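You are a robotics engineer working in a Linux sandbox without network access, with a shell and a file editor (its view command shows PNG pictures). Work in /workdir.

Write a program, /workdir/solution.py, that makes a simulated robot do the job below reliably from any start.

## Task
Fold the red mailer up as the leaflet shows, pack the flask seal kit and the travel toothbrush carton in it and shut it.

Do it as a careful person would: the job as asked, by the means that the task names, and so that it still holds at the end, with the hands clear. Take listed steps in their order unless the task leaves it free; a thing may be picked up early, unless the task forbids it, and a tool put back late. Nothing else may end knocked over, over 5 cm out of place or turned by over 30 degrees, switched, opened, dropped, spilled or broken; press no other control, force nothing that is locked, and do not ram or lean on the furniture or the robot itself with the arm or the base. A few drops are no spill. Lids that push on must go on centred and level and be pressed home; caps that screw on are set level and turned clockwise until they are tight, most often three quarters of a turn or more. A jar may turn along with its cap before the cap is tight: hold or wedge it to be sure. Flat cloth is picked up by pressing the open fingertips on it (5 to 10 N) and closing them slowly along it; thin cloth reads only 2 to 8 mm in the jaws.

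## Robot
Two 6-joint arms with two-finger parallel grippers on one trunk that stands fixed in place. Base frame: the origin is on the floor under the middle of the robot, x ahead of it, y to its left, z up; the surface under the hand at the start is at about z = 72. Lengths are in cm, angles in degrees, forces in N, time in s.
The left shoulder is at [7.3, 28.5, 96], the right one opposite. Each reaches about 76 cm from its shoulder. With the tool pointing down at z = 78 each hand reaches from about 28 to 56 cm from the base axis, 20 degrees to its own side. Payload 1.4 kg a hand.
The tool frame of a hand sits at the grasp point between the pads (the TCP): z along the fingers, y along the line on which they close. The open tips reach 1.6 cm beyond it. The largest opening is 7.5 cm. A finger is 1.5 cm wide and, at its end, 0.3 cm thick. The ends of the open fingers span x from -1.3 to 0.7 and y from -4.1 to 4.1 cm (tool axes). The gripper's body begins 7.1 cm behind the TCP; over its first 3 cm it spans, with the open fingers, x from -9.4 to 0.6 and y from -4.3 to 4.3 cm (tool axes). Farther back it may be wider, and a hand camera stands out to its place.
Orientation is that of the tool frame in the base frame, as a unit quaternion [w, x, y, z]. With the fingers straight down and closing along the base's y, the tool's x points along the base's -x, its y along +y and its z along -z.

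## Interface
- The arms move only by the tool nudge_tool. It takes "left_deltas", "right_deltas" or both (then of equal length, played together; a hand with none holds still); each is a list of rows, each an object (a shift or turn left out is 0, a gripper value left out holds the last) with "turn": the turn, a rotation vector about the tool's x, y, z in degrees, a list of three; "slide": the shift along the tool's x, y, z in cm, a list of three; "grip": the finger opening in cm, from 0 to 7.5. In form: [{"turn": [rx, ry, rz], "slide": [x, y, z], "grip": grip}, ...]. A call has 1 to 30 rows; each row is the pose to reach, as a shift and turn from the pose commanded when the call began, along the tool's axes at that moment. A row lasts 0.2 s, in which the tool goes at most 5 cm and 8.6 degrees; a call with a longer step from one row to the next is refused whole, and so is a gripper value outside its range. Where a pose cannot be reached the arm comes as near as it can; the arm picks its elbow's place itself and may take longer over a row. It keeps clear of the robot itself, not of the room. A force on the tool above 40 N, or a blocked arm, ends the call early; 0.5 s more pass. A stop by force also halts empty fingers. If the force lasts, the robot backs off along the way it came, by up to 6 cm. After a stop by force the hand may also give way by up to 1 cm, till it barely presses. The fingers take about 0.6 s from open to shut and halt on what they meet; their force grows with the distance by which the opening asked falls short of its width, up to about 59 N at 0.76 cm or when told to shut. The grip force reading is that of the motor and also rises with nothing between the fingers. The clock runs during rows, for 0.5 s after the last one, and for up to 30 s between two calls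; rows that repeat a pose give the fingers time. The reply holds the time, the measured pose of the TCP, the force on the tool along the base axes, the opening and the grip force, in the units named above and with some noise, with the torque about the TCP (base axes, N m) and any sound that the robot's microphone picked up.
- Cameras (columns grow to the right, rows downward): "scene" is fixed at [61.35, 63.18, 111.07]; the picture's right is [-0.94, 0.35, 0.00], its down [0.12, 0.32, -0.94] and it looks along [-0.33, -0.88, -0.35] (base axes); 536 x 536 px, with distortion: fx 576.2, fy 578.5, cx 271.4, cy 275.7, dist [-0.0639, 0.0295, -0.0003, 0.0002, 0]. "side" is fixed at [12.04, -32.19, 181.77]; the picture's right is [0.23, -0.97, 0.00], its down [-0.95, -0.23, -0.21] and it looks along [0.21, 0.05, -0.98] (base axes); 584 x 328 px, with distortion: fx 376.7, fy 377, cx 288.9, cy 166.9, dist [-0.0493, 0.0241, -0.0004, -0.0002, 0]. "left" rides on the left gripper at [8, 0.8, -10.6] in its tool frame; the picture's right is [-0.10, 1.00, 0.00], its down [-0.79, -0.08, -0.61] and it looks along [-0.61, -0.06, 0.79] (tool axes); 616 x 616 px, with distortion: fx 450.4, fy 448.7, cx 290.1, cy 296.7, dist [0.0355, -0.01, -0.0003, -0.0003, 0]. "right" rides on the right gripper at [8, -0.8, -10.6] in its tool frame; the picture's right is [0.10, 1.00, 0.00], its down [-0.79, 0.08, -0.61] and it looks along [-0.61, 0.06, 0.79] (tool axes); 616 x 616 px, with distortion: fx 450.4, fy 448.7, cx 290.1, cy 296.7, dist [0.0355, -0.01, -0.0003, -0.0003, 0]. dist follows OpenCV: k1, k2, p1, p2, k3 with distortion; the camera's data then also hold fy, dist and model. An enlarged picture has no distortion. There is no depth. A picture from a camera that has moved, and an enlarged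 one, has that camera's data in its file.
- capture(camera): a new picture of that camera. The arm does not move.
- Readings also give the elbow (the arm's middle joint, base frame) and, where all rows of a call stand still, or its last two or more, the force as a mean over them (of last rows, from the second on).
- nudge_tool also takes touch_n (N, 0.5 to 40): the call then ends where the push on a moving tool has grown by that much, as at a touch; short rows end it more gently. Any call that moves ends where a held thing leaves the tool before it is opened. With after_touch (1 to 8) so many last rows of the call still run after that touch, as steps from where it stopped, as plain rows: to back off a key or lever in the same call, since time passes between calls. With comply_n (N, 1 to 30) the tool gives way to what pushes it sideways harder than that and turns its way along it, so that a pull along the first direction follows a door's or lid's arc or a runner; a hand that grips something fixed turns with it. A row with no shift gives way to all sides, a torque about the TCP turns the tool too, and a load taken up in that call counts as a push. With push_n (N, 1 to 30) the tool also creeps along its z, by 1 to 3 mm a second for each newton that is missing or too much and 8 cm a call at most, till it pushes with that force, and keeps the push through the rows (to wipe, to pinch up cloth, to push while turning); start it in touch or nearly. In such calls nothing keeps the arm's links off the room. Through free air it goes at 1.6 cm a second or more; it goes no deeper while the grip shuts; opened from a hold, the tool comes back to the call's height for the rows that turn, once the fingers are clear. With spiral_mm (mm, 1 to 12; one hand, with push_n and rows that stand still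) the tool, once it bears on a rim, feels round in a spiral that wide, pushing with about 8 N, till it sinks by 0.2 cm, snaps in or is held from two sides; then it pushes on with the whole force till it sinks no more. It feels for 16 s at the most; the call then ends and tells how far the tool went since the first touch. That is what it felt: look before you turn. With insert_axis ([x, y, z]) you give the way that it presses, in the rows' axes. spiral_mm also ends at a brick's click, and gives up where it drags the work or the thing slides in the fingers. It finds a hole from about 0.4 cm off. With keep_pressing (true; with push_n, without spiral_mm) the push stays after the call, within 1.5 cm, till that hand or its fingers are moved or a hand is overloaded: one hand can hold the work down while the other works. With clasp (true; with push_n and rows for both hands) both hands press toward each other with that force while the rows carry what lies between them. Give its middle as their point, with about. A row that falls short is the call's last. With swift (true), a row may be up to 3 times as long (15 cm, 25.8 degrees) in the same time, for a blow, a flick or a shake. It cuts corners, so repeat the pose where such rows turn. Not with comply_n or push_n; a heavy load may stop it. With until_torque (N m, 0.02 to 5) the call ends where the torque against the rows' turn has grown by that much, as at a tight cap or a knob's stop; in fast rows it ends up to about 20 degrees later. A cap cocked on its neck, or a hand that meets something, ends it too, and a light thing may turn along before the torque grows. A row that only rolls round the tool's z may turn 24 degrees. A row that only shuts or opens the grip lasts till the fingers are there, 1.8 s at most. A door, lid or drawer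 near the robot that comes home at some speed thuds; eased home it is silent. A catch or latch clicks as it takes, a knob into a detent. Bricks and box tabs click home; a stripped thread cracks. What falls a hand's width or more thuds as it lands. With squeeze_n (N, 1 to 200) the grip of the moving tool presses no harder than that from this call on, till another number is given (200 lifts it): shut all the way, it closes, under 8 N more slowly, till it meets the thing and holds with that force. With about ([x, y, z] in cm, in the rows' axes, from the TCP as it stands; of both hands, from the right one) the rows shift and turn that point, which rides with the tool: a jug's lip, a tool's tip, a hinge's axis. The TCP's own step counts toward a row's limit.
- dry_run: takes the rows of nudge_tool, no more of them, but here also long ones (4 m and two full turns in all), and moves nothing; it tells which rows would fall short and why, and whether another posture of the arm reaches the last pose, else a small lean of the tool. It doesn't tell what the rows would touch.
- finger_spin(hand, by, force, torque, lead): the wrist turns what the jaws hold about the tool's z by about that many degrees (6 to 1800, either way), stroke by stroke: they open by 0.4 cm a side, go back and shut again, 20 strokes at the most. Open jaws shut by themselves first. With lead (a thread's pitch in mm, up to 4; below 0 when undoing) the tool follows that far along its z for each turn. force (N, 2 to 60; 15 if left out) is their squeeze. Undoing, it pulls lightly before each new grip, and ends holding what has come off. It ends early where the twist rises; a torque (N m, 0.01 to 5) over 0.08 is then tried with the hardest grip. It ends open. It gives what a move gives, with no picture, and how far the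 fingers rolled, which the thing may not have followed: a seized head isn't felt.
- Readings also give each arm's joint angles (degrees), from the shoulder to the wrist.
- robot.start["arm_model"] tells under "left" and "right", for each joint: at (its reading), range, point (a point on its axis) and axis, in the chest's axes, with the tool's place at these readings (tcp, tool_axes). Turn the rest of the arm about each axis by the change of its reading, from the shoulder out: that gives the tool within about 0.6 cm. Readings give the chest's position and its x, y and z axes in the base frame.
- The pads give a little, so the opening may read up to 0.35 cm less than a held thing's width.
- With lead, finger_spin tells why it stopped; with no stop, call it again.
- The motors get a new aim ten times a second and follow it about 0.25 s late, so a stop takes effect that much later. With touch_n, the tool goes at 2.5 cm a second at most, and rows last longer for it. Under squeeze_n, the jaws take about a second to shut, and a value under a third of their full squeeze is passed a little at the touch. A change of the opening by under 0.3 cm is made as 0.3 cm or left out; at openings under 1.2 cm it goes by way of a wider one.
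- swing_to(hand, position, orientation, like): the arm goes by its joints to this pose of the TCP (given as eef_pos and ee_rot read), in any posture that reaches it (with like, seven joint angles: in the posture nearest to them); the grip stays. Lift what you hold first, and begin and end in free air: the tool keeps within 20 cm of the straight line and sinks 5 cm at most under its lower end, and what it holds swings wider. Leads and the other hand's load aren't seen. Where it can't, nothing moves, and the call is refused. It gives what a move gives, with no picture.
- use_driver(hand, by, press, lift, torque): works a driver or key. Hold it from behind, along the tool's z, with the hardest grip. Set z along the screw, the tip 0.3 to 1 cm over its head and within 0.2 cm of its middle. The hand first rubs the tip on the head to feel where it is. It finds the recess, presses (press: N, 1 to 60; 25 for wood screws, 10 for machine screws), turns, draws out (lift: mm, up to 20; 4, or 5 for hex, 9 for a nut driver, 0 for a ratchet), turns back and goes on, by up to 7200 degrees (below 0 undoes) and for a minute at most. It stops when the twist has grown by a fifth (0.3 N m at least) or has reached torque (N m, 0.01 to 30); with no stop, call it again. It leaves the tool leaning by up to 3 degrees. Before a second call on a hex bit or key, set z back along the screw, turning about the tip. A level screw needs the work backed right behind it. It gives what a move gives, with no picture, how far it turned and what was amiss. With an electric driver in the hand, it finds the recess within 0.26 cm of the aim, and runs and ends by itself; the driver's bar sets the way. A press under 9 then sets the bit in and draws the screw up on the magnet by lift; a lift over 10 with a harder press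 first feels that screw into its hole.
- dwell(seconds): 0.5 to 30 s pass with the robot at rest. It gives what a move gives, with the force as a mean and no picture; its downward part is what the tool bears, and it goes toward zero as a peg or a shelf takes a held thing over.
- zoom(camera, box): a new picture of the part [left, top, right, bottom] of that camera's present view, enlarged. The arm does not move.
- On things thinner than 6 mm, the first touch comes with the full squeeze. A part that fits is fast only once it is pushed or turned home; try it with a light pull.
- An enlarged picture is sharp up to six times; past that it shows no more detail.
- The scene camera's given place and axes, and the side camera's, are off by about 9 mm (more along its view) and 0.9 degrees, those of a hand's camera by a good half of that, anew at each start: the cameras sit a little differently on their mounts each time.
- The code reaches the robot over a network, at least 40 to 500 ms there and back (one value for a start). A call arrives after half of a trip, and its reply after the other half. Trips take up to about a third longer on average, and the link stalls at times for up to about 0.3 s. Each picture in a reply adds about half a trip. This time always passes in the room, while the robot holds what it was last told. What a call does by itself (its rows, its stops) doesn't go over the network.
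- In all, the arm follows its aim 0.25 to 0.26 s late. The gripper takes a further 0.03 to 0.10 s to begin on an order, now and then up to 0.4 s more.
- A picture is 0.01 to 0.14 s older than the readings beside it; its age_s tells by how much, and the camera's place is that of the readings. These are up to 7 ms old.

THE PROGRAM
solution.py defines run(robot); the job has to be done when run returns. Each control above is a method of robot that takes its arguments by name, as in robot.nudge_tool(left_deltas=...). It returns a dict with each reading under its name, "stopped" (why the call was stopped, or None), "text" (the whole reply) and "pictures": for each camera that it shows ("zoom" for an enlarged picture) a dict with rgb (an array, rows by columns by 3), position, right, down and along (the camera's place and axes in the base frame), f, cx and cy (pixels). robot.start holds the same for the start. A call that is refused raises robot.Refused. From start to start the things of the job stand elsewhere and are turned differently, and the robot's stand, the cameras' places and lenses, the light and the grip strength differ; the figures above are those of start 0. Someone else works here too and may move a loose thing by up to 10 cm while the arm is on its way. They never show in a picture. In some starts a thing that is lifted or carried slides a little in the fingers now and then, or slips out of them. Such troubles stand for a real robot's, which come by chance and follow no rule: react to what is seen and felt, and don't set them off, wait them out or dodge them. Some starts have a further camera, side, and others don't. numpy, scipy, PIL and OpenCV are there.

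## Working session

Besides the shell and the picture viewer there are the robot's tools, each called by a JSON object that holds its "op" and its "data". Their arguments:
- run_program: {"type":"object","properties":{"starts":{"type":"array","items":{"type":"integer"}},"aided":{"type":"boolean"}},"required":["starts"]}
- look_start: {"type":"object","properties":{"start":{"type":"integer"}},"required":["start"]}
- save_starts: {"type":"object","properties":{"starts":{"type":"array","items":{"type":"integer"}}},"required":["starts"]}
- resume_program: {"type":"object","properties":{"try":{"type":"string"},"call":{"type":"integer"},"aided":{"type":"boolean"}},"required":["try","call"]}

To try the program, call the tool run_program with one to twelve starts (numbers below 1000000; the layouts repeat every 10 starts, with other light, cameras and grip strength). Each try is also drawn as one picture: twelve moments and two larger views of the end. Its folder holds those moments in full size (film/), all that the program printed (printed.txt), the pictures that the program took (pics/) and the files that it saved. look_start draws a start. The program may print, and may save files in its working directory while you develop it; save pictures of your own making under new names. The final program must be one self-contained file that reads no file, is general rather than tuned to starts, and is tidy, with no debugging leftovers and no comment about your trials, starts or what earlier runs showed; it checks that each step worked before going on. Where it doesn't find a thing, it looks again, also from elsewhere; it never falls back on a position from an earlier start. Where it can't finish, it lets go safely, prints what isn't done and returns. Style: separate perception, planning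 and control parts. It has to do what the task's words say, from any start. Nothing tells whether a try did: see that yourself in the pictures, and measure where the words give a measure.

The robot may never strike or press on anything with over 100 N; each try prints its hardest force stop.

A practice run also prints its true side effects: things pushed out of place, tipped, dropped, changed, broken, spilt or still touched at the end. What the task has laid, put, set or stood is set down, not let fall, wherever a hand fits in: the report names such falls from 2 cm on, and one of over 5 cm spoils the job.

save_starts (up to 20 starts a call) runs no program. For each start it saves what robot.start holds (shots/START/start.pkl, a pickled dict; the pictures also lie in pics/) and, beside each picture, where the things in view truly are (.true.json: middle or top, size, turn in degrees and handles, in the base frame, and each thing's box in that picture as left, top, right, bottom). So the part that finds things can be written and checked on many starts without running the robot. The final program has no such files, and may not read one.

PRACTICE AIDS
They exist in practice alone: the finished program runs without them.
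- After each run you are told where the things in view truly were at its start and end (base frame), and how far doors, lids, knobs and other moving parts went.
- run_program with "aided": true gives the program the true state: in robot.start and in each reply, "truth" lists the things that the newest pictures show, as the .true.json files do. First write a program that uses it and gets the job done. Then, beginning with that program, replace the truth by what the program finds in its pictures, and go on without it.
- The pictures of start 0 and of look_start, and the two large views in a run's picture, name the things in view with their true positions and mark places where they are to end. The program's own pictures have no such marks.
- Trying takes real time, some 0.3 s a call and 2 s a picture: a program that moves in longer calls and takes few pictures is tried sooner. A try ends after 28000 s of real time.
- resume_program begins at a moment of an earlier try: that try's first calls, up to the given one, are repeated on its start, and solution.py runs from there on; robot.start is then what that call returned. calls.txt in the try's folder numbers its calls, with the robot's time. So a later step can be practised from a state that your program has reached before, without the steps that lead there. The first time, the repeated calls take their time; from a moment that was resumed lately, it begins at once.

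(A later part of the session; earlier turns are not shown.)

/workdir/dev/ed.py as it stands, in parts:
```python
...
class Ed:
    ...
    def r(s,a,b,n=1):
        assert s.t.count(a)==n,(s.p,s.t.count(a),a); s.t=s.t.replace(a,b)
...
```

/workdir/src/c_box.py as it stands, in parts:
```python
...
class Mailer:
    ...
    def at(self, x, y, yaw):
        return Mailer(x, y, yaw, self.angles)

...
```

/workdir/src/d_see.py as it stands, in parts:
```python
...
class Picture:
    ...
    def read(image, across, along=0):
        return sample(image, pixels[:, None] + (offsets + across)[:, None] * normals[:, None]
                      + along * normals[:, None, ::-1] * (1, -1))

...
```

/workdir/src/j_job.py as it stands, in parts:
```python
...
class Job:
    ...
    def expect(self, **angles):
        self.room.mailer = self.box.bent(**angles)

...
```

```bash
cd /workdir; cat src/g_moves.py src/h_look.py
```

```text
GAZE = np.array([-0.36, 0.0, 0.933])


def gazing(arm, R, target, distance):
    """Poses with axes R from which the camera has the target in the clear part of its picture, above the fingers."""
    return placed(R, arm.mount[:3, 3] + distance * GAZE, target)


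def plan_view(room, arm, other, target, distance, source):
    """An easy pose from which the hand's camera sees the target, from about the direction `source`."""
    R = np.array([hand(x, y, camera) for x in range(-60, 31, 15) for y in range(-60, 61, 15)
                  for camera in range(0, 360, 30)])
    T = np.concatenate([gazing(arm, R, target, distance * k) for k in (1.0, 0.85)])
    off = np.degrees(np.arccos(np.clip(-(T[:, :3, :3] @ GAZE) @ unit(source), -1, 1)))
    travel = np.abs(arm.kin.solve(T) - arm.q) @ JOINT_REACH
    cost = off + 0.04 * travel + 2 * np.maximum(18 - arm.margin(T), 0) + np.repeat((0, 8), len(R))
    best = np.argsort(cost)[:150]
    usable = (arm.margin(T[best]) > 6) & (room.clearance(arm, T[best], FULL_OPEN, other) > 3)
    if not usable.any():
        raise Trouble('the %s hand finds no place to look from' % arm.name)
    return T[best[usable][0]]


def plan_sightings(room, arm, other, count, seed):
    """Poses that show the flat blank to the hand's camera, and that between them tell the most about the arm."""
    rng, box = np.random.default_rng(seed), room.mailer
    rim = np.concatenate([RIMS[name][0] for name in PANELS])[::4]
    rim = apply(box.pose, rim[(np.abs(rim[:, 0]) > 10.5) | (np.abs(rim[:, 1] - 5.3) > 16.5)])
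    T = np.array([gazing(arm, hand(rng.uniform(-50, 15), arm.side * rng.uniform(-15, 58), rng.uniform(0, 360)),
                         apply(box.pose, (rng.uniform(-12, 12), rng.uniform(-8, 18), 0)), rng.uniform(23, 36))
                  for _ in range(1500)])
    seen = apply(inv(arm.camera(T)), rim)
    across, down = np.moveaxis(seen[..., :2] / np.maximum(seen[..., 2:], 1), -1, 0)
    clear = (np.abs(across) < 0.55) & (down > -0.58) & (down < np.where(np.abs(across) < 0.2, 0.3, -0.15))
    T = T[(clear.mean(1) > 0.25) & (arm.margin(T) > 10)]
    T = T[room.clearance(arm, T, FULL_OPEN, other) > 5.5]
    if len(T) < count:
        raise Trouble('the %s hand cannot get a view of the blank' % arm.name)

    q = arm.kin.solve(T)
    cameras = [e.true_pose(q) @ arm.mount @ e.mount
               for e in (Errors(arm.kin, v) for v in np.vstack([0 * Errors.SPREAD, 0.1 * np.diag(Errors.SPREAD)]))]
    J = np.stack([np.hstack([(C - cameras[0])[:, :3, 3] / 0.006, rotvec((C @ inv(cameras[0]))[:, :3, :3]) / 0.012])
                  for C in cameras[1:]], -1)
    gains, known, chosen = J.swapaxes(1, 2) @ J, np.eye(J.shape[-1]), []
    for _ in range(count):
        worth = np.linalg.slogdet(known + gains)[1]
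        worth[chosen] = 0
        chosen.append(int(worth.argmax()))
        known += gains[chosen[-1]]
    tour, last = [], arm.q
    while chosen:
        tour.append(min(chosen, key=lambda i: np.abs(q[i] - last) @ JOINT_REACH))
        chosen.remove(tour[-1])
        last = q[tour[-1]]
    return T[tour]


class Flank:
    """The mailer's frame for work on its right (+1) or left (-1) side: u runs outward on that side."""

    def __init__(self, box, side):
        self.pose, self.side = box.pose, side
        self.letter = 'R' if side > 0 else 'L'
        self.side_wall = [name + self.letter for name in ('outer', 'top', 'inner')]

    def vector(self, u, v, w):
        return self.pose[:3, :3] @ (self.side * u, v, w)

    def point(self, u, v, w):
        return self.pose[:3, 3] + self.vector(u, v, w)

    def axes(self, lean_u, lean_v, camera):
        return self.pose[:3, :3] @ hand(self.side * lean_u, lean_v, 90 + self.side * (camera - 90))

    def tip(self, posture, place, point=TIP):
        return placed(self.axes(*posture), point, self.point(*place))

    def rest(self, posture, place, opening=0.0, point=TIP):
        return resting(self.axes(*posture), opening, point, self.point(*place))


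def pad_point(R, opening, outward):
    """The end of the pad of the finger that lies toward `outward`."""
    return TIP + (0, np.sign(R[:, 1] @ outward) * opening / 2, 0)


def easy_axes(arm, point):
    """Fingers down, the camera toward the arm's shoulder, and the wrist leant that way as far as the reach needs."""
    back = arm.kin.point[0, :2] - point[:2]
    lean = np.interp(np.linalg.norm(back), (45, 64), (0, 32)) * unit(back)
    return hand(*lean, bearing(*back))


Nook = namedtuple('Nook', 'place outward')


def _nook_pairs():
    """Inner corners of the blank's outline that face each other, so that two fingertips can hold it between them."""
    pairs = []
    for s in (1, -1):
        front = Nook(np.array([-14.85 * s, -5.9, 0]), unit((-s, -1, 0)))
        back = Nook(np.array([14.85 * s, 5.9, 0]), unit((s, 1, 0)))
        flap = Nook(np.array([8.9 * s, 21.45, 0]), unit((s, 0.75, 0)))
        notch = Nook(np.array([0, -11.05, 0]), unit((0, -1, 0)))
        for pair in ((front, back), (front, flap), (notch, flap)):
            pairs += [pair, pair[::-1]]
    return pairs


NOOK_PAIRS = _nook_pairs()


def plan_drag(room, arms, goal):
    """Two fingertips in nooks of the flat blank take it toward the goal, as far as they can in one stroke.

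    Returns the blank's poses and, for each arm, its nook and its poses.
    """
    box = room.mailer
    shift, turn = np.subtract(goal[:2], (box.x, box.y)), wrap(goal[2] - box.yaw)
    count = int(max(np.linalg.norm(shift) / 1.5, abs(turn) / 4)) + 2
    way = [box.at(*((box.x, box.y) + min(1.0, 1.8 * s) * shift), box.yaw + s * turn)
           for s in np.linspace(0, 1, count)]
    options = []
    for nooks in NOOK_PAIRS:
        strokes, ease = {}, np.full(count, 25.0)
        for arm, nook in zip(arms, nooks):
            points = np.array([apply(b.pose, nook.place) for b in way])
            poses = np.array([resting(easy_axes(arm, p), 0.0, TIP, p) for p in points])
            strokes[arm] = nook, poses
            ease = np.min([ease, arm.margin(poses), arm.margin(shifted(poses, (1.6, 0, 3))) + 5,
                           8 + 2 * gap_to_leaflet(arm, poses), 8 * (points[:, 0] - room.table_x)], 0)
        ease = np.minimum(ease, 0.75 * arms_gap(*[arm.balls(strokes[arm][1], 0.0) for arm in arms]))
        reached = count if ease.min() > 8 else int((ease > 8).argmin())
        if reached > 1:
            options.append((reached, ease[:reached].min(),
                            {arm: (nook, poses[:reached]) for arm, (nook, poses) in strokes.items()}))
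    if not options:
        raise Trouble('the blank lies where the two hands cannot take hold of it')
    reached, _, strokes = max(options, key=lambda option: option[:2])
    return way[:reached], strokes


def item_grasps(item):
    """Tool poses, in the item's frame, that take it across its width."""
    return [resting(hand(lean, tilt, camera), item.size[1], TIP, (0, 0, 0.35 - item.size[2] / 2))
            for camera in (0, 180) for lean in (0, -15, 15, -30, 30) for tilt in (0, -8, 8)]


def is_aside(item, box):
    """Whether an item lies clear of all the folding."""
    ends = apply(item.pose, np.outer((-0.5, 0.5), item.size * (1, 0, 0)))
    return (np.abs(ends[:, 1]).min() - item.size[1] / 2 > 38
            and np.linalg.norm(ends[:, :2] - (box.x, box.y), axis=1).min() - item.size[1] / 2 > 28)


def parking_places(room, item):
    """Free places for an item at its end of the table; `room` is without that item."""
    side = 1 if item.pose[1, 3] > room.mailer.y else -1
    places = [Item(shifted(on_table(x, side * y, yaw), item.size[2] / 2 * UP), item.size)
              for y in (42, 45, 49) for x in (42, 49, 36) for yaw in (0, 180)]
    return [place.pose for place in places
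            if is_aside(place, room.mailer) and place.pose[0, 3] - item.size[0] / 2 > room.table_x
            and all(gap(place.pose, other.pose)[0] > 12 for other in room.items.values())]


def plan_carry(room, arms, item, goals):
    """The arm, grasp and goal with which an item is moved most easily; `room` is without that item."""
    options = []
    for arm, grasp in itertools.product(arms, item_grasps(item)):
        T = np.array([item.pose] + goals) @ grasp
        ease = np.minimum(arm.margin(T), arm.margin(shifted(T, 5 * UP))).clip(max=25)
        ease = np.minimum(ease, 30 * room.clearance(arm, T, item.size[1] + 1.2, skip=['table']))
        upright = 0.1 * np.degrees(np.arccos(-grasp[2, 2]))
        options += [(min(ease[0], e) - upright - 0.3 * i, arm, grasp, goals[i]) for i, e in enumerate(ease[1:])]
    if not options:
        raise Trouble('there is no free place for an article')
    return max(options, key=lambda option: option[0])[1:]


class Crease:
    """A point on a crease that lies on the table, and the way in which its panel sticks out from there."""

    def __init__(self, flank, place, out, camera, tilt=0.0):
        self.origin, self.out = flank.point(*place, CARD / 2), flank.vector(*out, 0)
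        self.along = flank.vector(abs(out[1]), abs(out[0]), 0)
        self._axes = lambda lean: flank.axes(*(lean * np.array(out) + tilt * np.abs(out[::-1])), camera)

    def radial(self, angle):
        return cosd(angle) * self.out + sind(angle) * UP

    def point(self, angle, radius, behind=0.0):
        return self.origin + radius * self.radial(angle) - behind * self.radial(angle + 90)

    def polar(self, point):
        d = point - self.origin
        return bearing(d @ self.out, d[2]), np.hypot(d @ self.out, d[2])

    def tip(self, lean, out, up):
        return placed(self._axes(lean), TIP, self.origin + out * self.out + (up - CARD / 2) * UP)

    def rest(self, lean, out, up, opening=0.0):
        """Like tip, but `up` is the height of the lowest fingertip and `out` that of the outer finger's pad."""
        R = self._axes(lean)
        return resting(R, opening, self.pad(opening), self.origin + out * self.out + (up - CARD / 2) * UP)

    def pad(self, opening):
        return TIP + (0, np.sign(self._axes(0)[:, 1] @ self.out) * opening / 2, 0)

    def behind(self, lean, angle, radius, offset=0.5):
        """The shut fingers' tip against the outside of the panel."""
        return placed(self._axes(lean), TIP, self.point(angle, radius, offset))


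def against(box, panel, spot, R, opening=0.0, point=TIP):
    """The pose with axes R that has `point` over a spot of a panel and that finger just touching its outside."""
    F = box.frames()[panel]
    T = placed(R, point, apply(F, (*spot, 0)))
    P, radii = apply(inv(F) @ T, finger_centres(opening)), BALL_RADII[:FINGERS]
    normals, offsets = HULLS[panel]
    beside = np.maximum((P[:, :2] @ normals.T - offsets).max(1), 0)
    over = (beside < radii) & (finger_centres(opening)[:, 1] * point[1] >= 0)
    return shifted(T, -(P[over, 2] + np.sqrt(radii[over] ** 2 - beside[over] ** 2)).max() * F[:3, 2])


def pushing(box, panel, spot, R, force=0.0, off=0.0, opening=0.0, point=TIP):
    """The step in which a fingertip pushes on the outside of a panel, or stands `off` from it."""
    normal = box.frames()[panel][:3, 2]
    return Step(shifted(against(box, panel, spot, R, opening, point), -off * normal), opening, force * normal)


def between(x, table):
    """The row of a table {x: values} at x."""
    return [np.interp(x, list(table), column) for column in np.transpose(list(table.values()))]


def face_grasp(box, panel, spot, lean, camera):
    """The pose, in the mailer's frame, that takes a panel by its faces from beyond its far edge."""
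    F = panel_frames(box.angles)[panel]
    R = F[:3, :3] @ rot((1, 0, 0), -90 * np.sign(spot[1])) @ hand(lean, 0, camera)
    return placed(R, TIP, apply(F, (*spot, CARD / 2)))


def wall_grasp(room, u, lean, camera):
    """A grasp of the front wall; the inner finger stays above what is packed."""
    return face_grasp(room.mailer, 'front', (u, -9.7 if room.packed else -8.85), lean, camera)


def astride(box, R, opening, u):
    """The pose with axes R that has one fingertip on the lid and the other on the tuck flap."""
    frames, across = box.frames(), box.pose[:3, 0]
    tips = finger_centres(opening)[BALL_DEPTH[:FINGERS] > 1] @ R.T
    ahead = (tips - tips.mean(0)) @ R[:, 1] * (R[:, 1] @ box.pose[:3, 1]) < 0
    faces = [(frames['flap'], tips[ahead]), (frames['lid'], tips[~ahead])]
    offsets = [F[:3, 2] @ F[:3, 3] - (finger @ F[:3, 2]).max() - 0.17 for F, finger in faces]
    offsets.append(u + across @ (box.pose[:3, 3] - R @ TIP))
    return pose(R, np.linalg.solve([F[:3, 2] for F, _ in faces] + [across], offsets))


def plan_turn(room, arms, goal):
    """One hand on the front wall takes the mailer toward the goal, as far as it can.

    Returns the arm, its grasp in the mailer's frame, and the mailer's poses.
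    """
    box, end = room.mailer, on_table(*goal)
    count = int(max(gap(box.pose, end)[0] / 2.5, gap(box.pose, end)[1] / 8)) + 2
    poses = np.array([blend(box.pose, end, s) for s in np.linspace(0, 1, count)])
    options = []
    for arm, u, lean, camera in itertools.product(arms, (-6, -3.5, 3.5, 6), (-30, -15, 0, 15, 30), (0, 180)):
        grasp = wall_grasp(room, u, lean, camera)
        ease = arm.margin(poses @ grasp).clip(max=25)
        if ease[:2].min() < 6:
            continue
        centres = arm.balls(poses @ grasp, 3.0)
        own = box.gaps(apply(box.pose @ inv(poses), centres))
        gaps = [g for name, g in own.items() if not name.startswith('front')]
        gaps += [g for name, g in room.gaps(centres).items() if name not in own]
        ease = np.minimum(ease, 12 * (np.min(gaps, 0) - BALL_RADII).min(-1))
        reached = count if ease.min() > 6 else int((ease > 6).argmin())
        if reached > 1:
            options.append((reached, ease[:reached].min() - 0.1 * abs(lean) - 0.3 * abs(u), arm, grasp))
    if not options:
        raise Trouble('the mailer stands where no hand can take hold of it')
    reached, _, arm, grasp = max(options, key=lambda option: option[:2])
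    return arm, grasp, poses[:reached]


class Lookout:
    """Takes the hands' cameras to where they can see, and keeps the room up to date."""

    SEARCH_SPOTS = [(x, y) for y in (22, -22, 42, -44, 0) for x in (36, 53)]
    SOURCES = ((-0.4, 0.55, 0.8), (-0.62, 0.35, 0.8), (-0.12, 0.55, 0.85))
    LOW_SOURCES = ((0, 0.9, 0.42), (-0.3, 0.8, 0.55))

    def __init__(self, rig):
        self.rig, self.room = rig, rig.room
        self.fixed = [name for name in ('side', 'scene') if name in rig.robot.start['pictures']]

    def view(self, arm, target, distance, source):
        goal = plan_view(self.room, arm, self.rig.other(arm), np.asarray(target, float), distance, source)
        self.rig.go(arm, goal, FULL_OPEN, hold=2)
        return self.rig.picture(arm.name)

    def view_spot(self, x, y, distance):
        """A picture of a spot on the table from above, by the nearer hand."""
        arm = self.rig.left if y > 0 else self.rig.right
        back = arm.kin.point[0, :2] - (x, y)
        if abs(y) < 20:
            self.rig.park(self.rig.other(arm))
        return self.view(arm, (x, y, TABLE_Z), distance, (*(back / 110), 1))

    def find_blank(self, pictures):
        for spots in ([], [(42, 12), (42, -12)], self.SEARCH_SPOTS):
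            pictures = pictures + [self.view_spot(x, y, 40) for x, y in spots]
            box, score = search_mailer(Mailer(43, 0, 0), pictures, (18, 30, 175), (3, 3, 10))
            if score > 0.6:
                self.room.mailer, _ = search_mailer(box, pictures, (3, 3, 8), (1, 1, 2))
                return
        raise Trouble('the blank is nowhere to be seen')

    def survey(self):
        """Find the things roughly, then use the flat blank to learn how far the arms' readings are off."""
        rig, room = self.rig, self.room
        pictures = [Picture(data, rig.arms, name) for name, data in rig.robot.start['pictures'].items()]
        for article in (KIT, CARTON):
            for _, item in self._candidates(article, pictures)[:1]:
                room.items[article] = item
        self.find_blank(pictures)
        for seed in range(3):
            pictures = []
            for arm in rig.arms:
                rig.park(rig.other(arm))
                for T in plan_sightings(room, arm, rig.other(arm), 11, seed):
                    rig.go(arm, T, FULL_OPEN, hold=2)
                    pictures.append(rig.picture(arm.name))
            if self._calibrate(pictures):
                room.table_x = min(room.table_x, max(apply(room.mailer.pose, OUTLINE)[:, 0].min() + 2, 25.0))
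                return
            for arm in rig.arms:
                arm.recalibrate(Errors(arm.kin))
                rig.park(arm)
            self.find_blank([rig.picture(name) for name in self.fixed + ['left', 'right']])
        raise Trouble('the cameras do not agree about the blank')

    def _calibrate(self, pictures):
        """Fit the arms' errors to the pictures, each round starting from the last; tells whether they agree."""
        arms = self.rig.arms
        for rough in (True, False, False):
            sightings = list(filter(None, (sight_blank(picture, self.room.mailer, rough) for picture in pictures)))
            if len(sightings) < 4:
                return False
            errors, self.room.mailer, misses = calibrate(arms, sightings, self.room.mailer)
            for arm in arms:
                arm.recalibrate(errors[arm])
        return all(sum(s.arm is arm and miss < 3 for s, miss in zip(sightings, misses)) >= 9 for arm in arms)

    @staticmethod
    def _candidates(article, pictures):
        return sorted((found for p in pictures for found in search_item(article, p)), key=lambda found: -found[0])

    def item(self, article):
        """Look closely at where an article lies on the table; search for it if it is no longer there."""
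        def leads():
            if article in self.room.items:
                yield self.room.items[article].pose[:2, 3]
            for _, item in self._candidates(article, [self.rig.picture(name) for name in self.fixed])[:3]:
                yield item.pose[:2, 3]
            yield from self.SEARCH_SPOTS

        for spot in leads():
            for _ in range(3):
                found = self._candidates(article, [self.view_spot(*spot, 27)])
                if not found:
                    break
                score, item = found[0]
                if score > 0.7 and np.linalg.norm(item.pose[:2, 3] - spot) < 5:
                    self.room.items[article] = item
                    return item
                spot = item.pose[:2, 3]
        raise Trouble('the %s is nowhere to be seen on the table' % article.name)

    def still_there(self, arm, article):
        """Whether the article is still under the hand that hovers over it."""
        picture, item = self.rig.picture(arm.name), self.room.items[article]
        return shows_within(article, picture, outline_of(item, picture))

    def shows_inside(self, article):
        """Whether the article lies in the open mailer."""
        box = self.room.mailer
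        picture = self.view(self.rig.left, apply(box.pose, (0, 0, 2)), 30, box.pose[:3, :3] @ (-0.1, -0.2, 1))
        return shows_within(article, picture, apply(box.pose, np.insert(PANELS['base'][3], 2, 6.3, 1)))

    def mailer(self, *arms, **doubts):
        """Look at the mailer with the hands that are free: both, unless they are named."""
        arms, expected = arms or self.rig.arms, self.room.mailer
        target = apply(expected.pose, (0, 2, 2))
        choices = [[unit(source) * (1, arm.side, 1) for arm in arms]
                   for source in (self.LOW_SOURCES if expected.angles['lid'] > 30 else self.SOURCES)]
        for sources in sorted(choices, key=lambda choice: edge_on(expected, doubts, target + 37 * np.array(choice))):
            pictures = [self.view(arm, target, 37, source) for arm, source in zip(arms, sources)]
            box, verdict = track_mailer(expected, pictures, doubts)
            if verdict.sound:
                self.room.mailer = box
                return box
        raise Trouble('the mailer does not look as it should')
```

```bash
cd /workdir; cat src/i_skills.py dev/mock3.py dev/z_dev.py dev/mk dev/ed.py
```

```text
def hold_down(rig, arm, flank, posture, place, rise=0.0):
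    """Press the mailer to the table with the shut fingers, at a place that may have risen off it."""
    T = flank.rest(posture, place)
    arm.point = TIP
    rig.go(arm, shifted(T, (rise + 2.5) * UP), 0.0)
    lead = rig.settle(arm, shifted(T, (rise + 0.6) * UP), 0.15, 2)
    if rise:
        rig.move(arm, Step(shifted(T, lead + rise * UP), None, -5 * UP), hold=1)
    rig.move(arm, Step(shifted(T, lead), None, -22 * UP), hold=1)


def let_go(rig, arm, way=0.5):
    """Stop pressing, lift the fingers, and draw them back."""
    up = shifted(arm.aim, 2 * UP)
    rig.move(arm, Step(arm.aim, None, (0, 0, 0)), up, shifted(up, -way * up[:3, 2]))


def grip_card(rig, arm, T, squeeze):
    """Take a panel by its faces."""
    arm.point = TIP
    rig.go(arm, shifted(T, -4.5 * T[:3, 2]), 3.2 if rig.room.packed else 3.8)
    rig.settle(arm, T, 0.2, 1)
    rig.pinch(arm, squeeze)
    if not 0.08 < arm.opening < 0.8:
        raise Trouble('the fingers have missed the card')


def release_card(rig, arm):
    rig.release(arm, 2.6 if rig.room.packed else 3.5)
    rig.move(arm, shifted(arm.aim, -5 * arm.aim[:3, 2]))


def back_off(rig):
    """Let go of whatever the hands touch, and draw them out along their fingers."""
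    for arm in rig.arms:
        arm.load = NO_LOAD
        with suppress(Trouble):
            rig.move(arm, Step(arm.pose, None, (0, 0, 0)), hold=2)
    for arm in rig.arms:
        if rig.room.clearance(arm, arm.pose, arm.opening) < 2:
            with suppress(Trouble):
                rig.release(arm, arm.opening + 1.5 if arm.opening > 0.08 else None)
            with suppress(Trouble):
                rig.move(arm, shifted(arm.pose, 1.5 * UP - 6 * arm.pose[:3, 2]), hold=2, speed=6)


def hover(rig, arm, item, grasp):
    """Bring the open fingers over an item; returns how far the aim has to lead them."""
    T, arm.point = item.pose @ grasp, TIP
    rig.go(arm, shifted(T, (item.size[2] + 2.2) * UP), min(FULL_OPEN, item.size[1] + 3))
    return rig.settle(arm, shifted(T, (item.size[2] + 0.5) * UP), 0.2, 2)


def pick_up(rig, arm, item, grasp, lead):
    """Take the item under the fingers and lift it; returns the hand's pose in the item's frame."""
    rig.move(arm, shifted(item.pose @ grasp, lead), hold=1, speed=6)
    rig.pinch(arm, 12)
    if abs(arm.opening - item.size[1]) > 0.6:
        raise Trouble('the fingers have not closed across the article')
    held = inv(item.pose) @ arm.pose
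    arm.load = apply(inv(held), np.outer(np.linspace(-1, 1, 5), (item.size[0] / 2 - 1.2, 0, 0)))
    rig.move(arm, shifted(arm.aim, 2.5 * UP), speed=8)
    return held


def set_down(rig, arm, T, height):
    """Come down on the pose T from that height and let go; tells whether the fingers still had their load."""
    rig.go(arm, shifted(T, (height + 1.5) * UP), speed=12)
    lead = rig.settle(arm, shifted(T, height * UP), 0.2, 2)
    kept = arm.opening > 1
    if kept:
        rig.move(arm, shifted(T, lead - 0.1 * UP), hold=1, speed=5)
    rig.release(arm, arm.opening + 1.2)
    arm.load = NO_LOAD
    rig.move(arm, shifted(T, (height + 3) * UP))
    return kept


def pry(rig, arm, crease, lever, top):
    """Push on an edge that lies flat, toward a crease, and lift it by friction so that the crease takes a set."""
    opening, force = 2.5, 10.0
    arm.point = crease.pad(opening)

    def at(angle, radius):
        return crease.rest(9, radius * cosd(angle), radius * sind(angle), opening)

    rig.go(arm, shifted(at(0, lever + 1.8), 2.5 * UP), opening)
    lead = rig.settle(arm, shifted(at(0, lever + 1.6), 0.6 * UP), 0.15, 2)
    rig.move(arm, Step(shifted(at(0, lever + 1.5), lead), None, -2 * UP),
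             Step(at(0, lever), None, -force * crease.out - 2 * UP), hold=2, speed=4)
    rig.move(arm, *[Step(at(a, lever), None, 1.5 * crease.radial(a + 90) - force * crease.radial(a))
                    for a in np.linspace(0, top, 16)[1:]], speed=4.5, hold=1)
    reached, _ = crease.polar(apply(arm.pose, arm.point))
    rig.move(arm, Step(at(reached, lever + 2.2), None, (0, 0, 0)), speed=5)


def scoop(rig, arm, crease, lever, height):
    """Slide the shut fingers under a panel's raised edge."""
    arm.point = TIP
    rig.go(arm, crease.rest(50, lever + 2.2, 2), 0.0)
    lead = rig.settle(arm, crease.rest(50, lever + 1, 0.5), 0.2, 1)
    rig.move(arm, *[shifted(crease.rest(50, r, height), lead) for r in (lever, lever - 1.5)], speed=5, hold=1)


def sweep(rig, arm, crease, radius, leans, start, end, force=4.5):
    """Lead a wall from behind, from one angle to another."""
    angles = np.linspace(start, end, int(abs(end - start) / 11) + 2)
    rig.move(arm, *[Step(crease.behind(np.interp(a, (45, 110, 150), leans), a, radius), None,
                         force * crease.radial(a + 90)) for a in angles],
             speed=6 if force else 8, hold=2 if force else 0)


def spring_back(rig, arm, crease, radius, leans, top):
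    """Let a wall that was bent well past its place come back, and leave it."""
    sweep(rig, arm, crease, radius, leans, top - 10, 0.5 * top, 0)
    rig.move(arm, shifted(arm.aim, 3 * crease.out + UP))


def crease_wall(rig, arm, crease, radius, leans, start):
    """Bend a wall over as far as it goes and keep it there, so that it comes back to about upright."""
    sweep(rig, arm, crease, radius, leans, start, 135)
    sweep(rig, arm, crease, radius, leans, 135, 148, 13)
    rig.wait(25)
    spring_back(rig, arm, crease, radius, leans, 148)


def fold_in(rig, arm, flank, at, start, top, force):
    """Bend an ear or a wing from outside; `at(angle, force, off)` gives the fingertip's step."""
    arm.point = TIP
    T = at(start, 0, 1.1).pose
    rig.go(arm, shifted(T, flank.vector(3.2, 0, 0.8)), 0.0)
    rig.settle(arm, T, 0.2, 1)
    rig.move(arm, *[at(a, force, 0) for a in np.linspace(start, top, 14)], speed=6, hold=2)
    rig.wait(8)
    rig.move(arm, *[at(a, 0, 0) for a in np.linspace(top, 62, 6)[1:]], speed=8)
    rig.move(arm, shifted(arm.aim, flank.vector(3, 0, 1)))
# kinematic dry run with perfect eyes: python3 dev/mock3.py seed...
import sys,glob,pickle,time,traceback,collections,os
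os.environ['OMP_NUM_THREADS']=os.environ['OPENBLAS_NUM_THREADS']='1'
exec(compile(''.join(open(f).read() for f in sorted(glob.glob('/workdir/src/[a-j]_*.py'))),'solution.py','exec'))
LAY=[((34.9,-13.3,-64),(46.3,14.6,47),(29.6,-39,44)),((44.7,-8.7,-168),(47.6,17.2,-114),(41.7,-53.1,-21)),((45.7,-7.1,-82),(49.7,29.4,-55),(35.4,-37.1,-119)),((45.6,-2,-33),(36.4,27.3,81),(45,-31.4,48)),((45.6,6.1,-102),(56.2,40.2,0),(52.6,-21.5,20)),((37.6,-3.2,-121),(39,17.9,44),(36.4,-32.4,-157)),((44.7,-3.1,180),(55.3,23.2,89),(39.6,-40.7,108)),((45.8,-12.2,-125),(41.7,11.8,-44),(46.1,-41.4,-32)),((35.9,4.6,-110),(39,37,34),(41.1,-35.6,34)),((48.8,11.6,-146),(43,41.6,-86),(32.1,-31.7,136))]
def caller(): return next((f.name for f in traceback.extract_stack()[::-1] if f.name in vars(Job)),'survey')+('/go' if 'go' in [f.name for f in traceback.extract_stack()] else '')
class Robot:
    class Refused(Exception): pass
    def __init__(s,n): s.start=pickle.load(open(f'/workdir/shots/{n}/start.pkl','rb'))
    def __getattr__(s,k): return lambda **kw: dict(text='',stopped=None)
Rig0,Job0=Rig,Job
class Rig(Rig0):
    width=0
    def picture(s,c): return None
    def _send(s,rows,options):
        Rig0._send(s,rows,options); sq=options.get('squeeze_n')
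        if sq: s.width={12:W.get('width'),20:0.95,200:0}.get(sq,0.27); s.clicks+=sq==20
        C={a:a.balls(a.pose,a.opening) for a in s.arms}; who=caller()
        for a,steps in rows.items():
            T=np.array([t.pose for t in steps]); a.pose=a.aim; a.q=a.errors.readings(a.aim)
            if any(t.grip is not None for t in steps): a.opening=max(a.grip,s.width if sq else 0)
            if a.margin(T).min()<0: print('  q',who,np.round(a.errors.readings(T)[a.margin(T).argmin()]),np.round(a.errors.offset))
            C[a]=a.balls(T,a.opening); G=s.room.gaps(C[a])
            for k,v in (('margin',a.margin(T).min()),('table',(G['table']-BALL_RADII)[:,BALL_DEPTH<0].min()),('zone',min((G[k]-BALL_RADII).min() for k in KEEP_OUT))): S[k,who]=min(S.get((k,who),99),v)
        S['arms',who]=min(S.get(('arms',who),99),arms_gap(*C.values()).min())
W={}; S={}
def track_mailer(e,pictures,doubts):
    k=0.25 if 'blank' not in W else 1
    b=e.at(e.x+rng.normal(0,.3),e.y+rng.normal(0,.35),e.yaw+rng.normal(0,.8)).bent(**{n:e.angles[n]+rng.normal(0,1.5) for n in doubts if n!='base'})
    return b,Verdict(0,1,True)
def search_mailer(*a): return Mailer(*W['lay'][0]),1
def shows_within(*a): return True
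def outline_of(*a): return None
def cands(article,pictures):
    W['width']=article.size[1]; it=job.room.items.get(article)
    if it is None: x,y,yaw=W['lay'][1+(article is CARTON)]; it=Item(shifted(on_table(x+rng.normal(0,1),y+rng.normal(0,1),yaw),.9*UP),np.array(article.size))
    return [(1,it)]
Lookout._candidates=staticmethod(cands)
def cal(s,p):
    for a in s.rig.arms: a.recalibrate(Errors(a.kin,0.8*rng.normal(size=24)*Errors.SPREAD+np.r_[np.zeros(15),0.4,0.2,np.zeros(7)]))
    return True
Lookout._calibrate=cal
class Job(Job0):
    def until(s,done,action,tries=3,**d):
        def f(i):
            try: action(i)
            except Trouble as e: print(seed,'TROUBLE',getattr(action,'func',action).__name__,e,[x.name for x in traceback.extract_tb(sys.exc_info()[2])][-4:-1],flush=True); raise
        Job0.until(s,done,f,tries,**d)
Job.__dict__
def caller(): 
    st=[f.name for f in traceback.extract_stack()]
    return next((n for n in st[::-1] if n in vars(Job0)),'survey')+('/go' if 'go' in st else '')
for seed in map(int,sys.argv[1:]):
    rng=np.random.default_rng(seed); W['lay']=LAY[seed%10]; t0=time.time(); job=Job(Robot(seed%20))
    for name,step in job.steps():
        try: step()
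        except Trouble as e: print(seed,'FAILED',name,e,[x.name for x in traceback.extract_tb(sys.exc_info()[2])][-5:-1]); break
    print(seed,'%.0fs'%(time.time()-t0),end='; ',flush=True)
print()
for kind,lim in (('margin',4),('table',0.6),('zone',0.5),('arms',2)): print(kind,' '.join('%s:%.1f'%(w,v) for (k,w),v in sorted(S.items(),key=lambda i:i[1]) if k==kind and v<lim))


# ---- development harness: logs truth beside the estimates, and saves what each look had
import pickle, time, traceback, sys
def log(*a):
    s = ' '.join(str(np.round(x, 2).tolist()) if isinstance(x, (np.ndarray, float, tuple)) else str(x) for x in a)
    for name in ['verbose.txt'] + ['log.txt'] * (DEV.get('verbose') or not s.startswith('      ')):
        with open(name, 'a') as f: f.write(s + '\n')
NAMES = {'front wall':'front','back wall':'back','lid':'lid','tuck flap':'flap'}
for _s,_l in (('left','L'),('right','R')):
    for _a,_b in (('front ear','front_ear'),('back ear','back_ear'),('outer wall','outer'),('wall top','top'),('inner wall','inner'),('lid wing','wing')): NAMES[_s+' '+_a]=_b+_l
def short(n): return n.replace('front_ear','fe').replace('back_ear','be').replace('outer','o').replace('inner','i').replace('top','t').replace('wing','w')
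def where(): return ' '.join('%s:%d' % (f.name, f.lineno) for f in traceback.extract_tb(sys.exc_info()[2])[-4:])
def caller(): return next((f.name for f in traceback.extract_stack()[::-1] if f.name.startswith('_') and f.name not in ('_track_mailer', '_send', '_anchor', '_run_code', '_run_module_as_main', '_mailer_view')), '')
DEV = dict(verbose=False, n=0, base=0, truth={}, fresh={}, looks=[], gauge=np.eye(4), t=0)
Rig0, Lookout0 = Rig, Lookout
class DevRig(Rig):
    def call(s, control, **kw):
        DEV['n'] += 1
        r = Rig0.call(s, control, **kw); DEV['t'] = r.get('t', DEV['t'])
        if control in ('capture', 'zoom'):
            fresh = {t['name']: t for t in r.get('truth') or []}; DEV['truth'].update(fresh); DEV['last'] = fresh
        for l in r['text'].split('\n'):
            if l and not l.startswith(('t:','left_','right_','chest','taken','head pan')) and 'joints allow' not in l and 'times; it has' not in l and 'stops so far' not in l and not l.startswith('stopped in'): log('>>', DEV['n'], caller(), l[:200])
        if r.get('stopped'): log('stopped', r['stopped'][:200])
        return r
    def picture(s, camera):
        p = Rig0.picture(s, camera); p.truth = DEV['last']
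        p.record = dict(camera=camera, n=DEV['n'], truth=p.truth, arms=[(a.name, a.errors.values, a.pose, a.opening) for a in s.arms])
        return p
    def play(s, paths, *args, **kw):
        Rig0.play(s, paths, *args, **kw)
        g = arms_gap(*[a.balls(a.aim, a.opening) for a in s.arms])
        if g < 0.9: log('   !! arms gap', float(g), caller())
        if s.room.mailer is not None and 'go' not in [f.name for f in traceback.extract_stack()[-4:]]:
            B = s.room.mailer.pose
            for a in paths: log('     ', DEV['n'], a.name[0], 'at', np.round(apply(inv(B) @ a.pose, a.point), 1), 'aim', np.round(apply(inv(B) @ a.aim, a.point), 1), 'F', np.round(a.force @ B[:3, :3]).astype(int), 'o', a.opening)
            if SPY and DEV.get('verbose') and 'settle' not in [f.name for f in traceback.extract_stack()[-4:]]:
                seen = {}
                for c in SPY.split(): s.call('capture', camera=c); seen.update(DEV['last'])
                P, ang, tilt = true_state(seen); old = DEV.setdefault('spied', {})
                new = {k: a for k, a in ang.items() if abs(a - old.get(k, 0)) > 1.6}; old.update(new); D = inv(B) @ P if P is not None else np.eye(4)
                log('          true', '(%.1f %.1f %.0f)' % (D[0, 3], D[1, 3], bearing(D[0, 0], D[1, 0])), 'tilt%d' % tilt if tilt else '', ' '.join('%s=%.0f' % (short(k), a) for k, a in sorted(new.items())), packed_state(seen))
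def packed_state(seen):
    t = seen.get('red mailer'); s = ''
    for a in (KIT, CARTON):
        i = seen.get(a.name)
        if i and t:
            c = apply(inv(on_table(*t['centre'][:2], t['yaw'])), i['centre'])
            if abs(c[0]) < 12 and abs(c[1]) < 8: s += ' %s(%.1f %.1f %.1f %d%s)' % (a.hue[0], *c, wrap(2 * (i['yaw'] - t['yaw'])) / 2, ' tilt%d' % i['tilt'] if i.get('tilt') else '')
    return s
def true_state(seen):
    ang = {NAMES.get(n[11:], n): t['now'] for n, t in seen.items() if 'now' in t and n.startswith('red mailer')}
    t = seen.get('red mailer')
    return (None if t is None else DEV['gauge'] @ on_table(*t['centre'][:2], t['yaw'])), ang, (t or {}).get('tilt')
class DevLookout(Lookout):
    def survey(s):
        Lookout0.survey(s)
        t = DEV['truth'].get('red mailer'); b = s.room.mailer
        if t: DEV['gauge'] = b.pose @ inv(on_table(*t['centre'][:2], t['yaw'])); log('blank', DEV['cal'], b.x, b.y, b.yaw, 'true', t['centre'], t['yaw'])
        pass
    def item(s, article):
        it = Lookout0.item(s, article); t = DEV['truth'].get(article.name)
        if t: log('#%d' % DEV['n'], article.hue, it.pose[:2, 3], 'err', it.pose[:2, 3] - apply(DEV['gauge'], t['centre'])[:2], '%.0f' % (wrap(2 * (bearing(*it.pose[:2, 0]) - t['yaw'] - bearing(*DEV['gauge'][:2, 0]))) / 2), it.size)
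        return it
    def still_there(s, arm, article):
        r = Lookout0.still_there(s, arm, article)
        if not r: log('   NOT still there', DEV['n'])
        return r
    def shows_inside(s, article):
        r = Lookout0.shows_inside(s, article); log('   inside', article.hue, r, DEV['n'], packed_state(DEV['last'])); return r
Rig, Lookout = DevRig, DevLookout
_track_mailer = track_mailer
def track_mailer(e, pictures, doubts):
    box, v = _track_mailer(e, pictures, doubts)
    seen = {}
    for p in pictures: seen.update(p.truth)
    P, ang, tilt = true_state(seen); txt = ''
    if P is not None:
        D = inv(P) @ box.pose; txt = 'err(%.1f %.1f %.0f)%s' % (D[0, 3], D[1, 3], bearing(D[0, 0], D[1, 0]), ' tilt%d' % tilt if tilt else '')
    show = [k for k in PANELS if k in ang and (k in doubts or abs(box.angles[k] - ang[k]) > 3.5)]
    log('#%d' % DEV['n'], caller(), 'box %.1f %.1f %.0f' % (box.x, box.y, box.yaw), txt, '' if v.sound else 'BAD', ' '.join('%s=%.0f/%.0f' % (short(k), box.angles[k], ang[k]) for k in show if k in doubts or k[:3] not in ('top', 'inn') or abs(box.angles[k] - ang[k]) > 11), packed_state(seen))
    DEV['looks'].append(dict(pictures=[p.record for p in pictures], expected=(e.x, e.y, e.yaw, e.angles), doubts=doubts, gauge=DEV['gauge'], got=(box.x, box.y, box.yaw, box.angles), caller=caller()))
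    pickle.dump(DEV['looks'], open('looks.pkl', 'wb'))
    return box, v
_calibrate = calibrate
def calibrate(arms, sightings, box):
    r = _calibrate(arms, sightings, box); DEV.setdefault('cal', []).append((len(sightings), round(float(r[2].max()), 1))); return r
class DevJob(Job):
    def until(s, done, action, tries=3, **doubts):
        def logged(attempt):
            name = getattr(action, 'func', action).__name__; s.save()
            log('==', name, [getattr(a, 'hue', getattr(a, 'place', a)) for a in getattr(action, 'args', ())], attempt, 'call', DEV['n'], 't', DEV['t'])
            DEV['verbose'] = bool(name in VERBOSE)
            DEV['actions'] = DEV.get('actions', 0) + 1
            if DEV['actions'] > ACTIONS: raise StopIteration
            try: action(attempt)
            except Trouble as e: log('TROUBLE', e, where()); raise
            finally: DEV['verbose'] = False
        Job.until(s, done, logged, tries, **doubts)
    def save(s):
        b = s.box
        DEV.setdefault('states', {})[DEV['n']] = dict(box=(b.x, b.y, b.yaw, b.angles), items={k.hue: tuple(v) for k, v in s.room.items.items()}, table_x=s.room.table_x, packed=list(s.room.packed.values()), errors=[a.errors.values for a in s.rig.arms], gauge=DEV['gauge'])
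        pickle.dump(DEV['states'], open('states.pkl', 'wb'))
def run(robot):
    first = 0
    if RESUME:
        folder, call, first = RESUME
        import glob
        st = pickle.load(open(glob.glob('/workdir/runs/%s/**/start.pkl' % folder, recursive=True)[0], 'rb'))
        states = pickle.load(open(glob.glob('/workdir/runs/%s/**/states.pkl' % folder, recursive=True)[0], 'rb'))
        S = states[min(k for k in states if k >= call)]
        now = robot.start; robot.start = st
    job = DevJob(robot)
    pickle.dump({k: v for k, v in robot.start.items()}, open('start.pkl', 'wb'))
    if RESUME:
        DEV['n'] = call; DEV['gauge'] = S['gauge']; job.room.mailer = Mailer(*S['box']); job.room.table_x = S['table_x']; job.room.packed = {a: 1.8 for a, _ in zip((KIT, CARTON), S['packed'])}
        job.room.items = {a: Item(*S['items'][a.hue]) for a in (KIT, CARTON) if a.hue in S['items']}
        for a, v in zip(job.rig.arms, S['errors']): a.errors = Errors(a.kin, v); a.read(now); a.forget_aim()
    for name, step in job.steps()[first:LAST]:
        try: step()
        except StopIteration: break
        except Exception as e:
            log('FAILED', name, e, where()); back_off(job.rig); return
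    job.save(); log('DONE call', DEV['n'], 't', DEV['t'])
#!/bin/bash
# dev/mk "RESUME=None; LAST=9; VERBOSE=()"
cd /workdir; (cat src/[a-j]_*.py dev/z_dev.py; echo "RESUME=None; LAST=9; VERBOSE=(); SPY=None; ACTIONS=999"; echo "$1") > solution.py; python3 -m py_compile solution.py
import sys
class Ed:
    def __init__(s,name): s.p=[f for f in __import__('glob').glob('/workdir/src/*.py')+['/workdir/dev/z_dev.py'] if f.split('/')[-1].startswith(name)][0]; s.t=open(s.p).read()
    def __enter__(s): return s
    def __exit__(s,e,*a):
        if e is None: open(s.p,'w').write(s.t)
    def r(s,a,b,n=1):
        assert s.t.count(a)==n,(s.p,s.t.count(a),a); s.t=s.t.replace(a,b)
    def cut(s,a,b,new):
        i=s.t.index(a); j=len(s.t) if b is None else s.t.index(b,i); s.t=s.t[:i]+new+s.t[j:]
```

```bash
cd /workdir; python3 - <<'E'
exec(open('dev/ed.py').read())
with Ed('j') as e:
    e.r("-30 * s, 4.5 * s)","-37 * s, 4.5 * s)")
    e.r("at(100, -24, 2), at(75, -15, 0), at(66, -10, 0)","at(100, -29, 2), at(75, -18, 0), at(66, -13, 0)")
    e.r("self.expect(flap=65, lid=-11)","self.expect(flap=65, lid=-14)")
E
(python3 dev/mock3.py 0 1 2 3 4 > /tmp/m1.txt 2>&1 &) ; python3 dev/mock3.py 5 6 7 8 9; sleep 8; cat /tmp/m1.txt; cat src/c_box.py
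```

```text
5 23s; 6 22s; 7 23s; 8 23s; 9 TROUBLE _drag the blank lies where the two hands cannot take hold of it ['f', '_drag']
9 TROUBLE _drag the blank lies where the two hands cannot take hold of it ['f', '_drag']
9 25s; 
margin until/go:3.4
table _carry:-0.7 _lift_side:0.4
zone _fold_ear/go:-1.9 _fold_ear:-1.9
arms _press_home:0.8 _raise_front:0.9 _press_home/go:1.4 _bend_flap:1.8
0 23s; 1 22s; 2 24s; 3 23s; 4 24s; 
margin _tuck_in/go:2.1 _bend_flap:2.2 until/go:3.4
table _carry:-0.7 _lift_side:0.4
zone _fold_ear/go:-1.5 _fold_ear:-1.5 _turn/go:0.4
arms _press_home:0.6 _raise_front:1.0 _press_home/go:1.2


# ===========================================================================
# The mailer: u runs to its right, v to its back, w up; origin under the base's middle
# ===========================================================================

CARD = 0.26


def _mirror(points):
    return [(-u, v) for u, v in reversed(points)]


def _panels():
    """name: (parent, point on the crease, crease axis, outline on the flat blank); the base can tip on its rear crease."""
    notch = [(1.08 * math.cos(a), -11.45 + 1.08 * math.sin(a)) for a in np.linspace(math.pi, 0, 7)]
    corner = [(6.07 + 2.2 * math.cos(a), 25.0 + 2.2 * math.sin(a)) for a in np.linspace(0, math.pi / 2, 5)]
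    panels = {
        'base': (None, (0, 5.15), (-1, 0), [(-9.84, -5.15), (9.84, -5.15), (9.84, 5.15), (-9.84, 5.15)]),
        'front': ('base', (0, -5.15), (-1, 0),
                  [(-9.55, -11.45)] + notch + [(9.55, -11.45), (9.55, -5.15), (-9.55, -5.15)]),
        'back': ('base', (0, 5.15), (1, 0), [(-9.55, 5.15), (9.55, 5.15), (9.55, 11.5), (-9.55, 11.5)]),
        'lid': ('back', (0, 11.5), (1, 0), [(-8.75, 11.5), (8.75, 11.5), (8.75, 21.35), (-8.75, 21.35)]),
        'flap': ('lid', (0, 21.3), (1, 0), [(-8.27, 21.3), (8.27, 21.3)] + corner + _mirror(corner)),
    }
    ear = [(9.5, 5.5), (13.8, 5.5), (14.25, 5.95), (14.25, 9.66), (11.8, 11.11), (9.5, 11.28)]
    sided = {
        'front_ear': ('front', 9.5, [(u, -v) for u, v in reversed(ear)]),
        'back_ear': ('back', 9.5, ear),
        'outer': ('base', 9.84, [(9.84, -5.31), (16.17, -5.31), (16.17, 5.31), (9.84, 5.31)]),
        'top': ('outer', 16.13, [(16.13, -4.88), (16.8, -4.86), (16.8, 4.86), (16.13, 4.88)]),
        'inner': ('top', 16.8, [(16.8, -4.86), (22.97, -4.56), (22.97, 4.56), (16.8, 4.86)]),
        'wing': ('lid', 8.69, [(8.69, 11.8), (9.63, 11.9), (10.47, 12.23), (11.36, 12.79), (12.45, 13.79),
                               (13.24, 14.72), (14.12, 16.05), (14.12, 18.85), (8.69, 20.9)]),
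    }
    for side, s in (('R', 1), ('L', -1)):
        for name, (parent, u, outline) in sided.items():
            parent = parent + side if parent in sided else parent
            panels[name + side] = (parent, (s * u, 0), (0, -s), outline if s > 0 else _mirror(outline))
    return panels


PANELS = _panels()
OUTLINE = np.array([(u, v, 0) for panel in PANELS.values() for u, v in panel[3]])


def _carried(crease):
    """The panels that move with a crease."""
    return [crease] + [name for child in PANELS if PANELS[child][0] == crease for name in _carried(child)]


CARRIED = {name: _carried(name) for name in PANELS}


def panel_frames(angles):
    """Each panel's map from the flat blank into the box's frame."""
    frames = {}
    for name, (parent, point, axis, _) in PANELS.items():
        frames[name] = frames.get(parent, np.eye(4)) @ turn_about((*point, CARD / 2), (*axis, 0), angles[name])
    return frames


def _hull(outline):
    """Outward edge normals and offsets of an outline's convex hull."""
    corners = cv2.convexHull(np.array(outline, np.float32))[:, 0].astype(float)
    normals = unit((np.roll(corners, -1, 0) - corners)[:, ::-1] * (1, -1))
    normals *= np.sign(((corners - corners.mean(0)) * normals).sum(1))[:, None]
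    return normals, (normals * corners).sum(1)


HULLS = {name: _hull(panel[3]) for name, panel in PANELS.items()}


class Mailer:
    """Where the mailer lies and how far each crease is bent."""

    def __init__(self, x, y, yaw, angles=None):
        self.x, self.y, self.yaw = float(x), float(y), float(wrap(yaw))
        self.angles = dict(dict.fromkeys(PANELS, 0.0), **(angles or {}))
        self.pose = on_table(x, y, yaw)

    def bent(self, **angles):
        return Mailer(self.x, self.y, self.yaw, dict(self.angles, **angles))

    def at(self, x, y, yaw):
        return Mailer(x, y, yaw, self.angles)

    def frames(self):
        return {name: self.pose @ F for name, F in panel_frames(self.angles).items()}

    def gaps(self, points):
        """Distance of the points from each panel."""
        result = {}
        for name, F in self.frames().items():
            P = apply(inv(F), points)
            normals, offsets = HULLS[name]
            beside = np.maximum((P[..., :2] @ normals.T - offsets).max(-1), 0)
            result[name] = np.hypot(beside, np.maximum(np.abs(P[..., 2] - CARD / 2) - CARD / 2, 0))
        return result


Article = namedtuple('Article', 'name hue size')
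Item = namedtuple('Item', 'pose size')
KIT = Article('flask seal kit', 'green', (7.5, 5.2, 1.8))
CARTON = Article('travel toothbrush carton', 'purple', (12.5, 3.2, 1.8))
```

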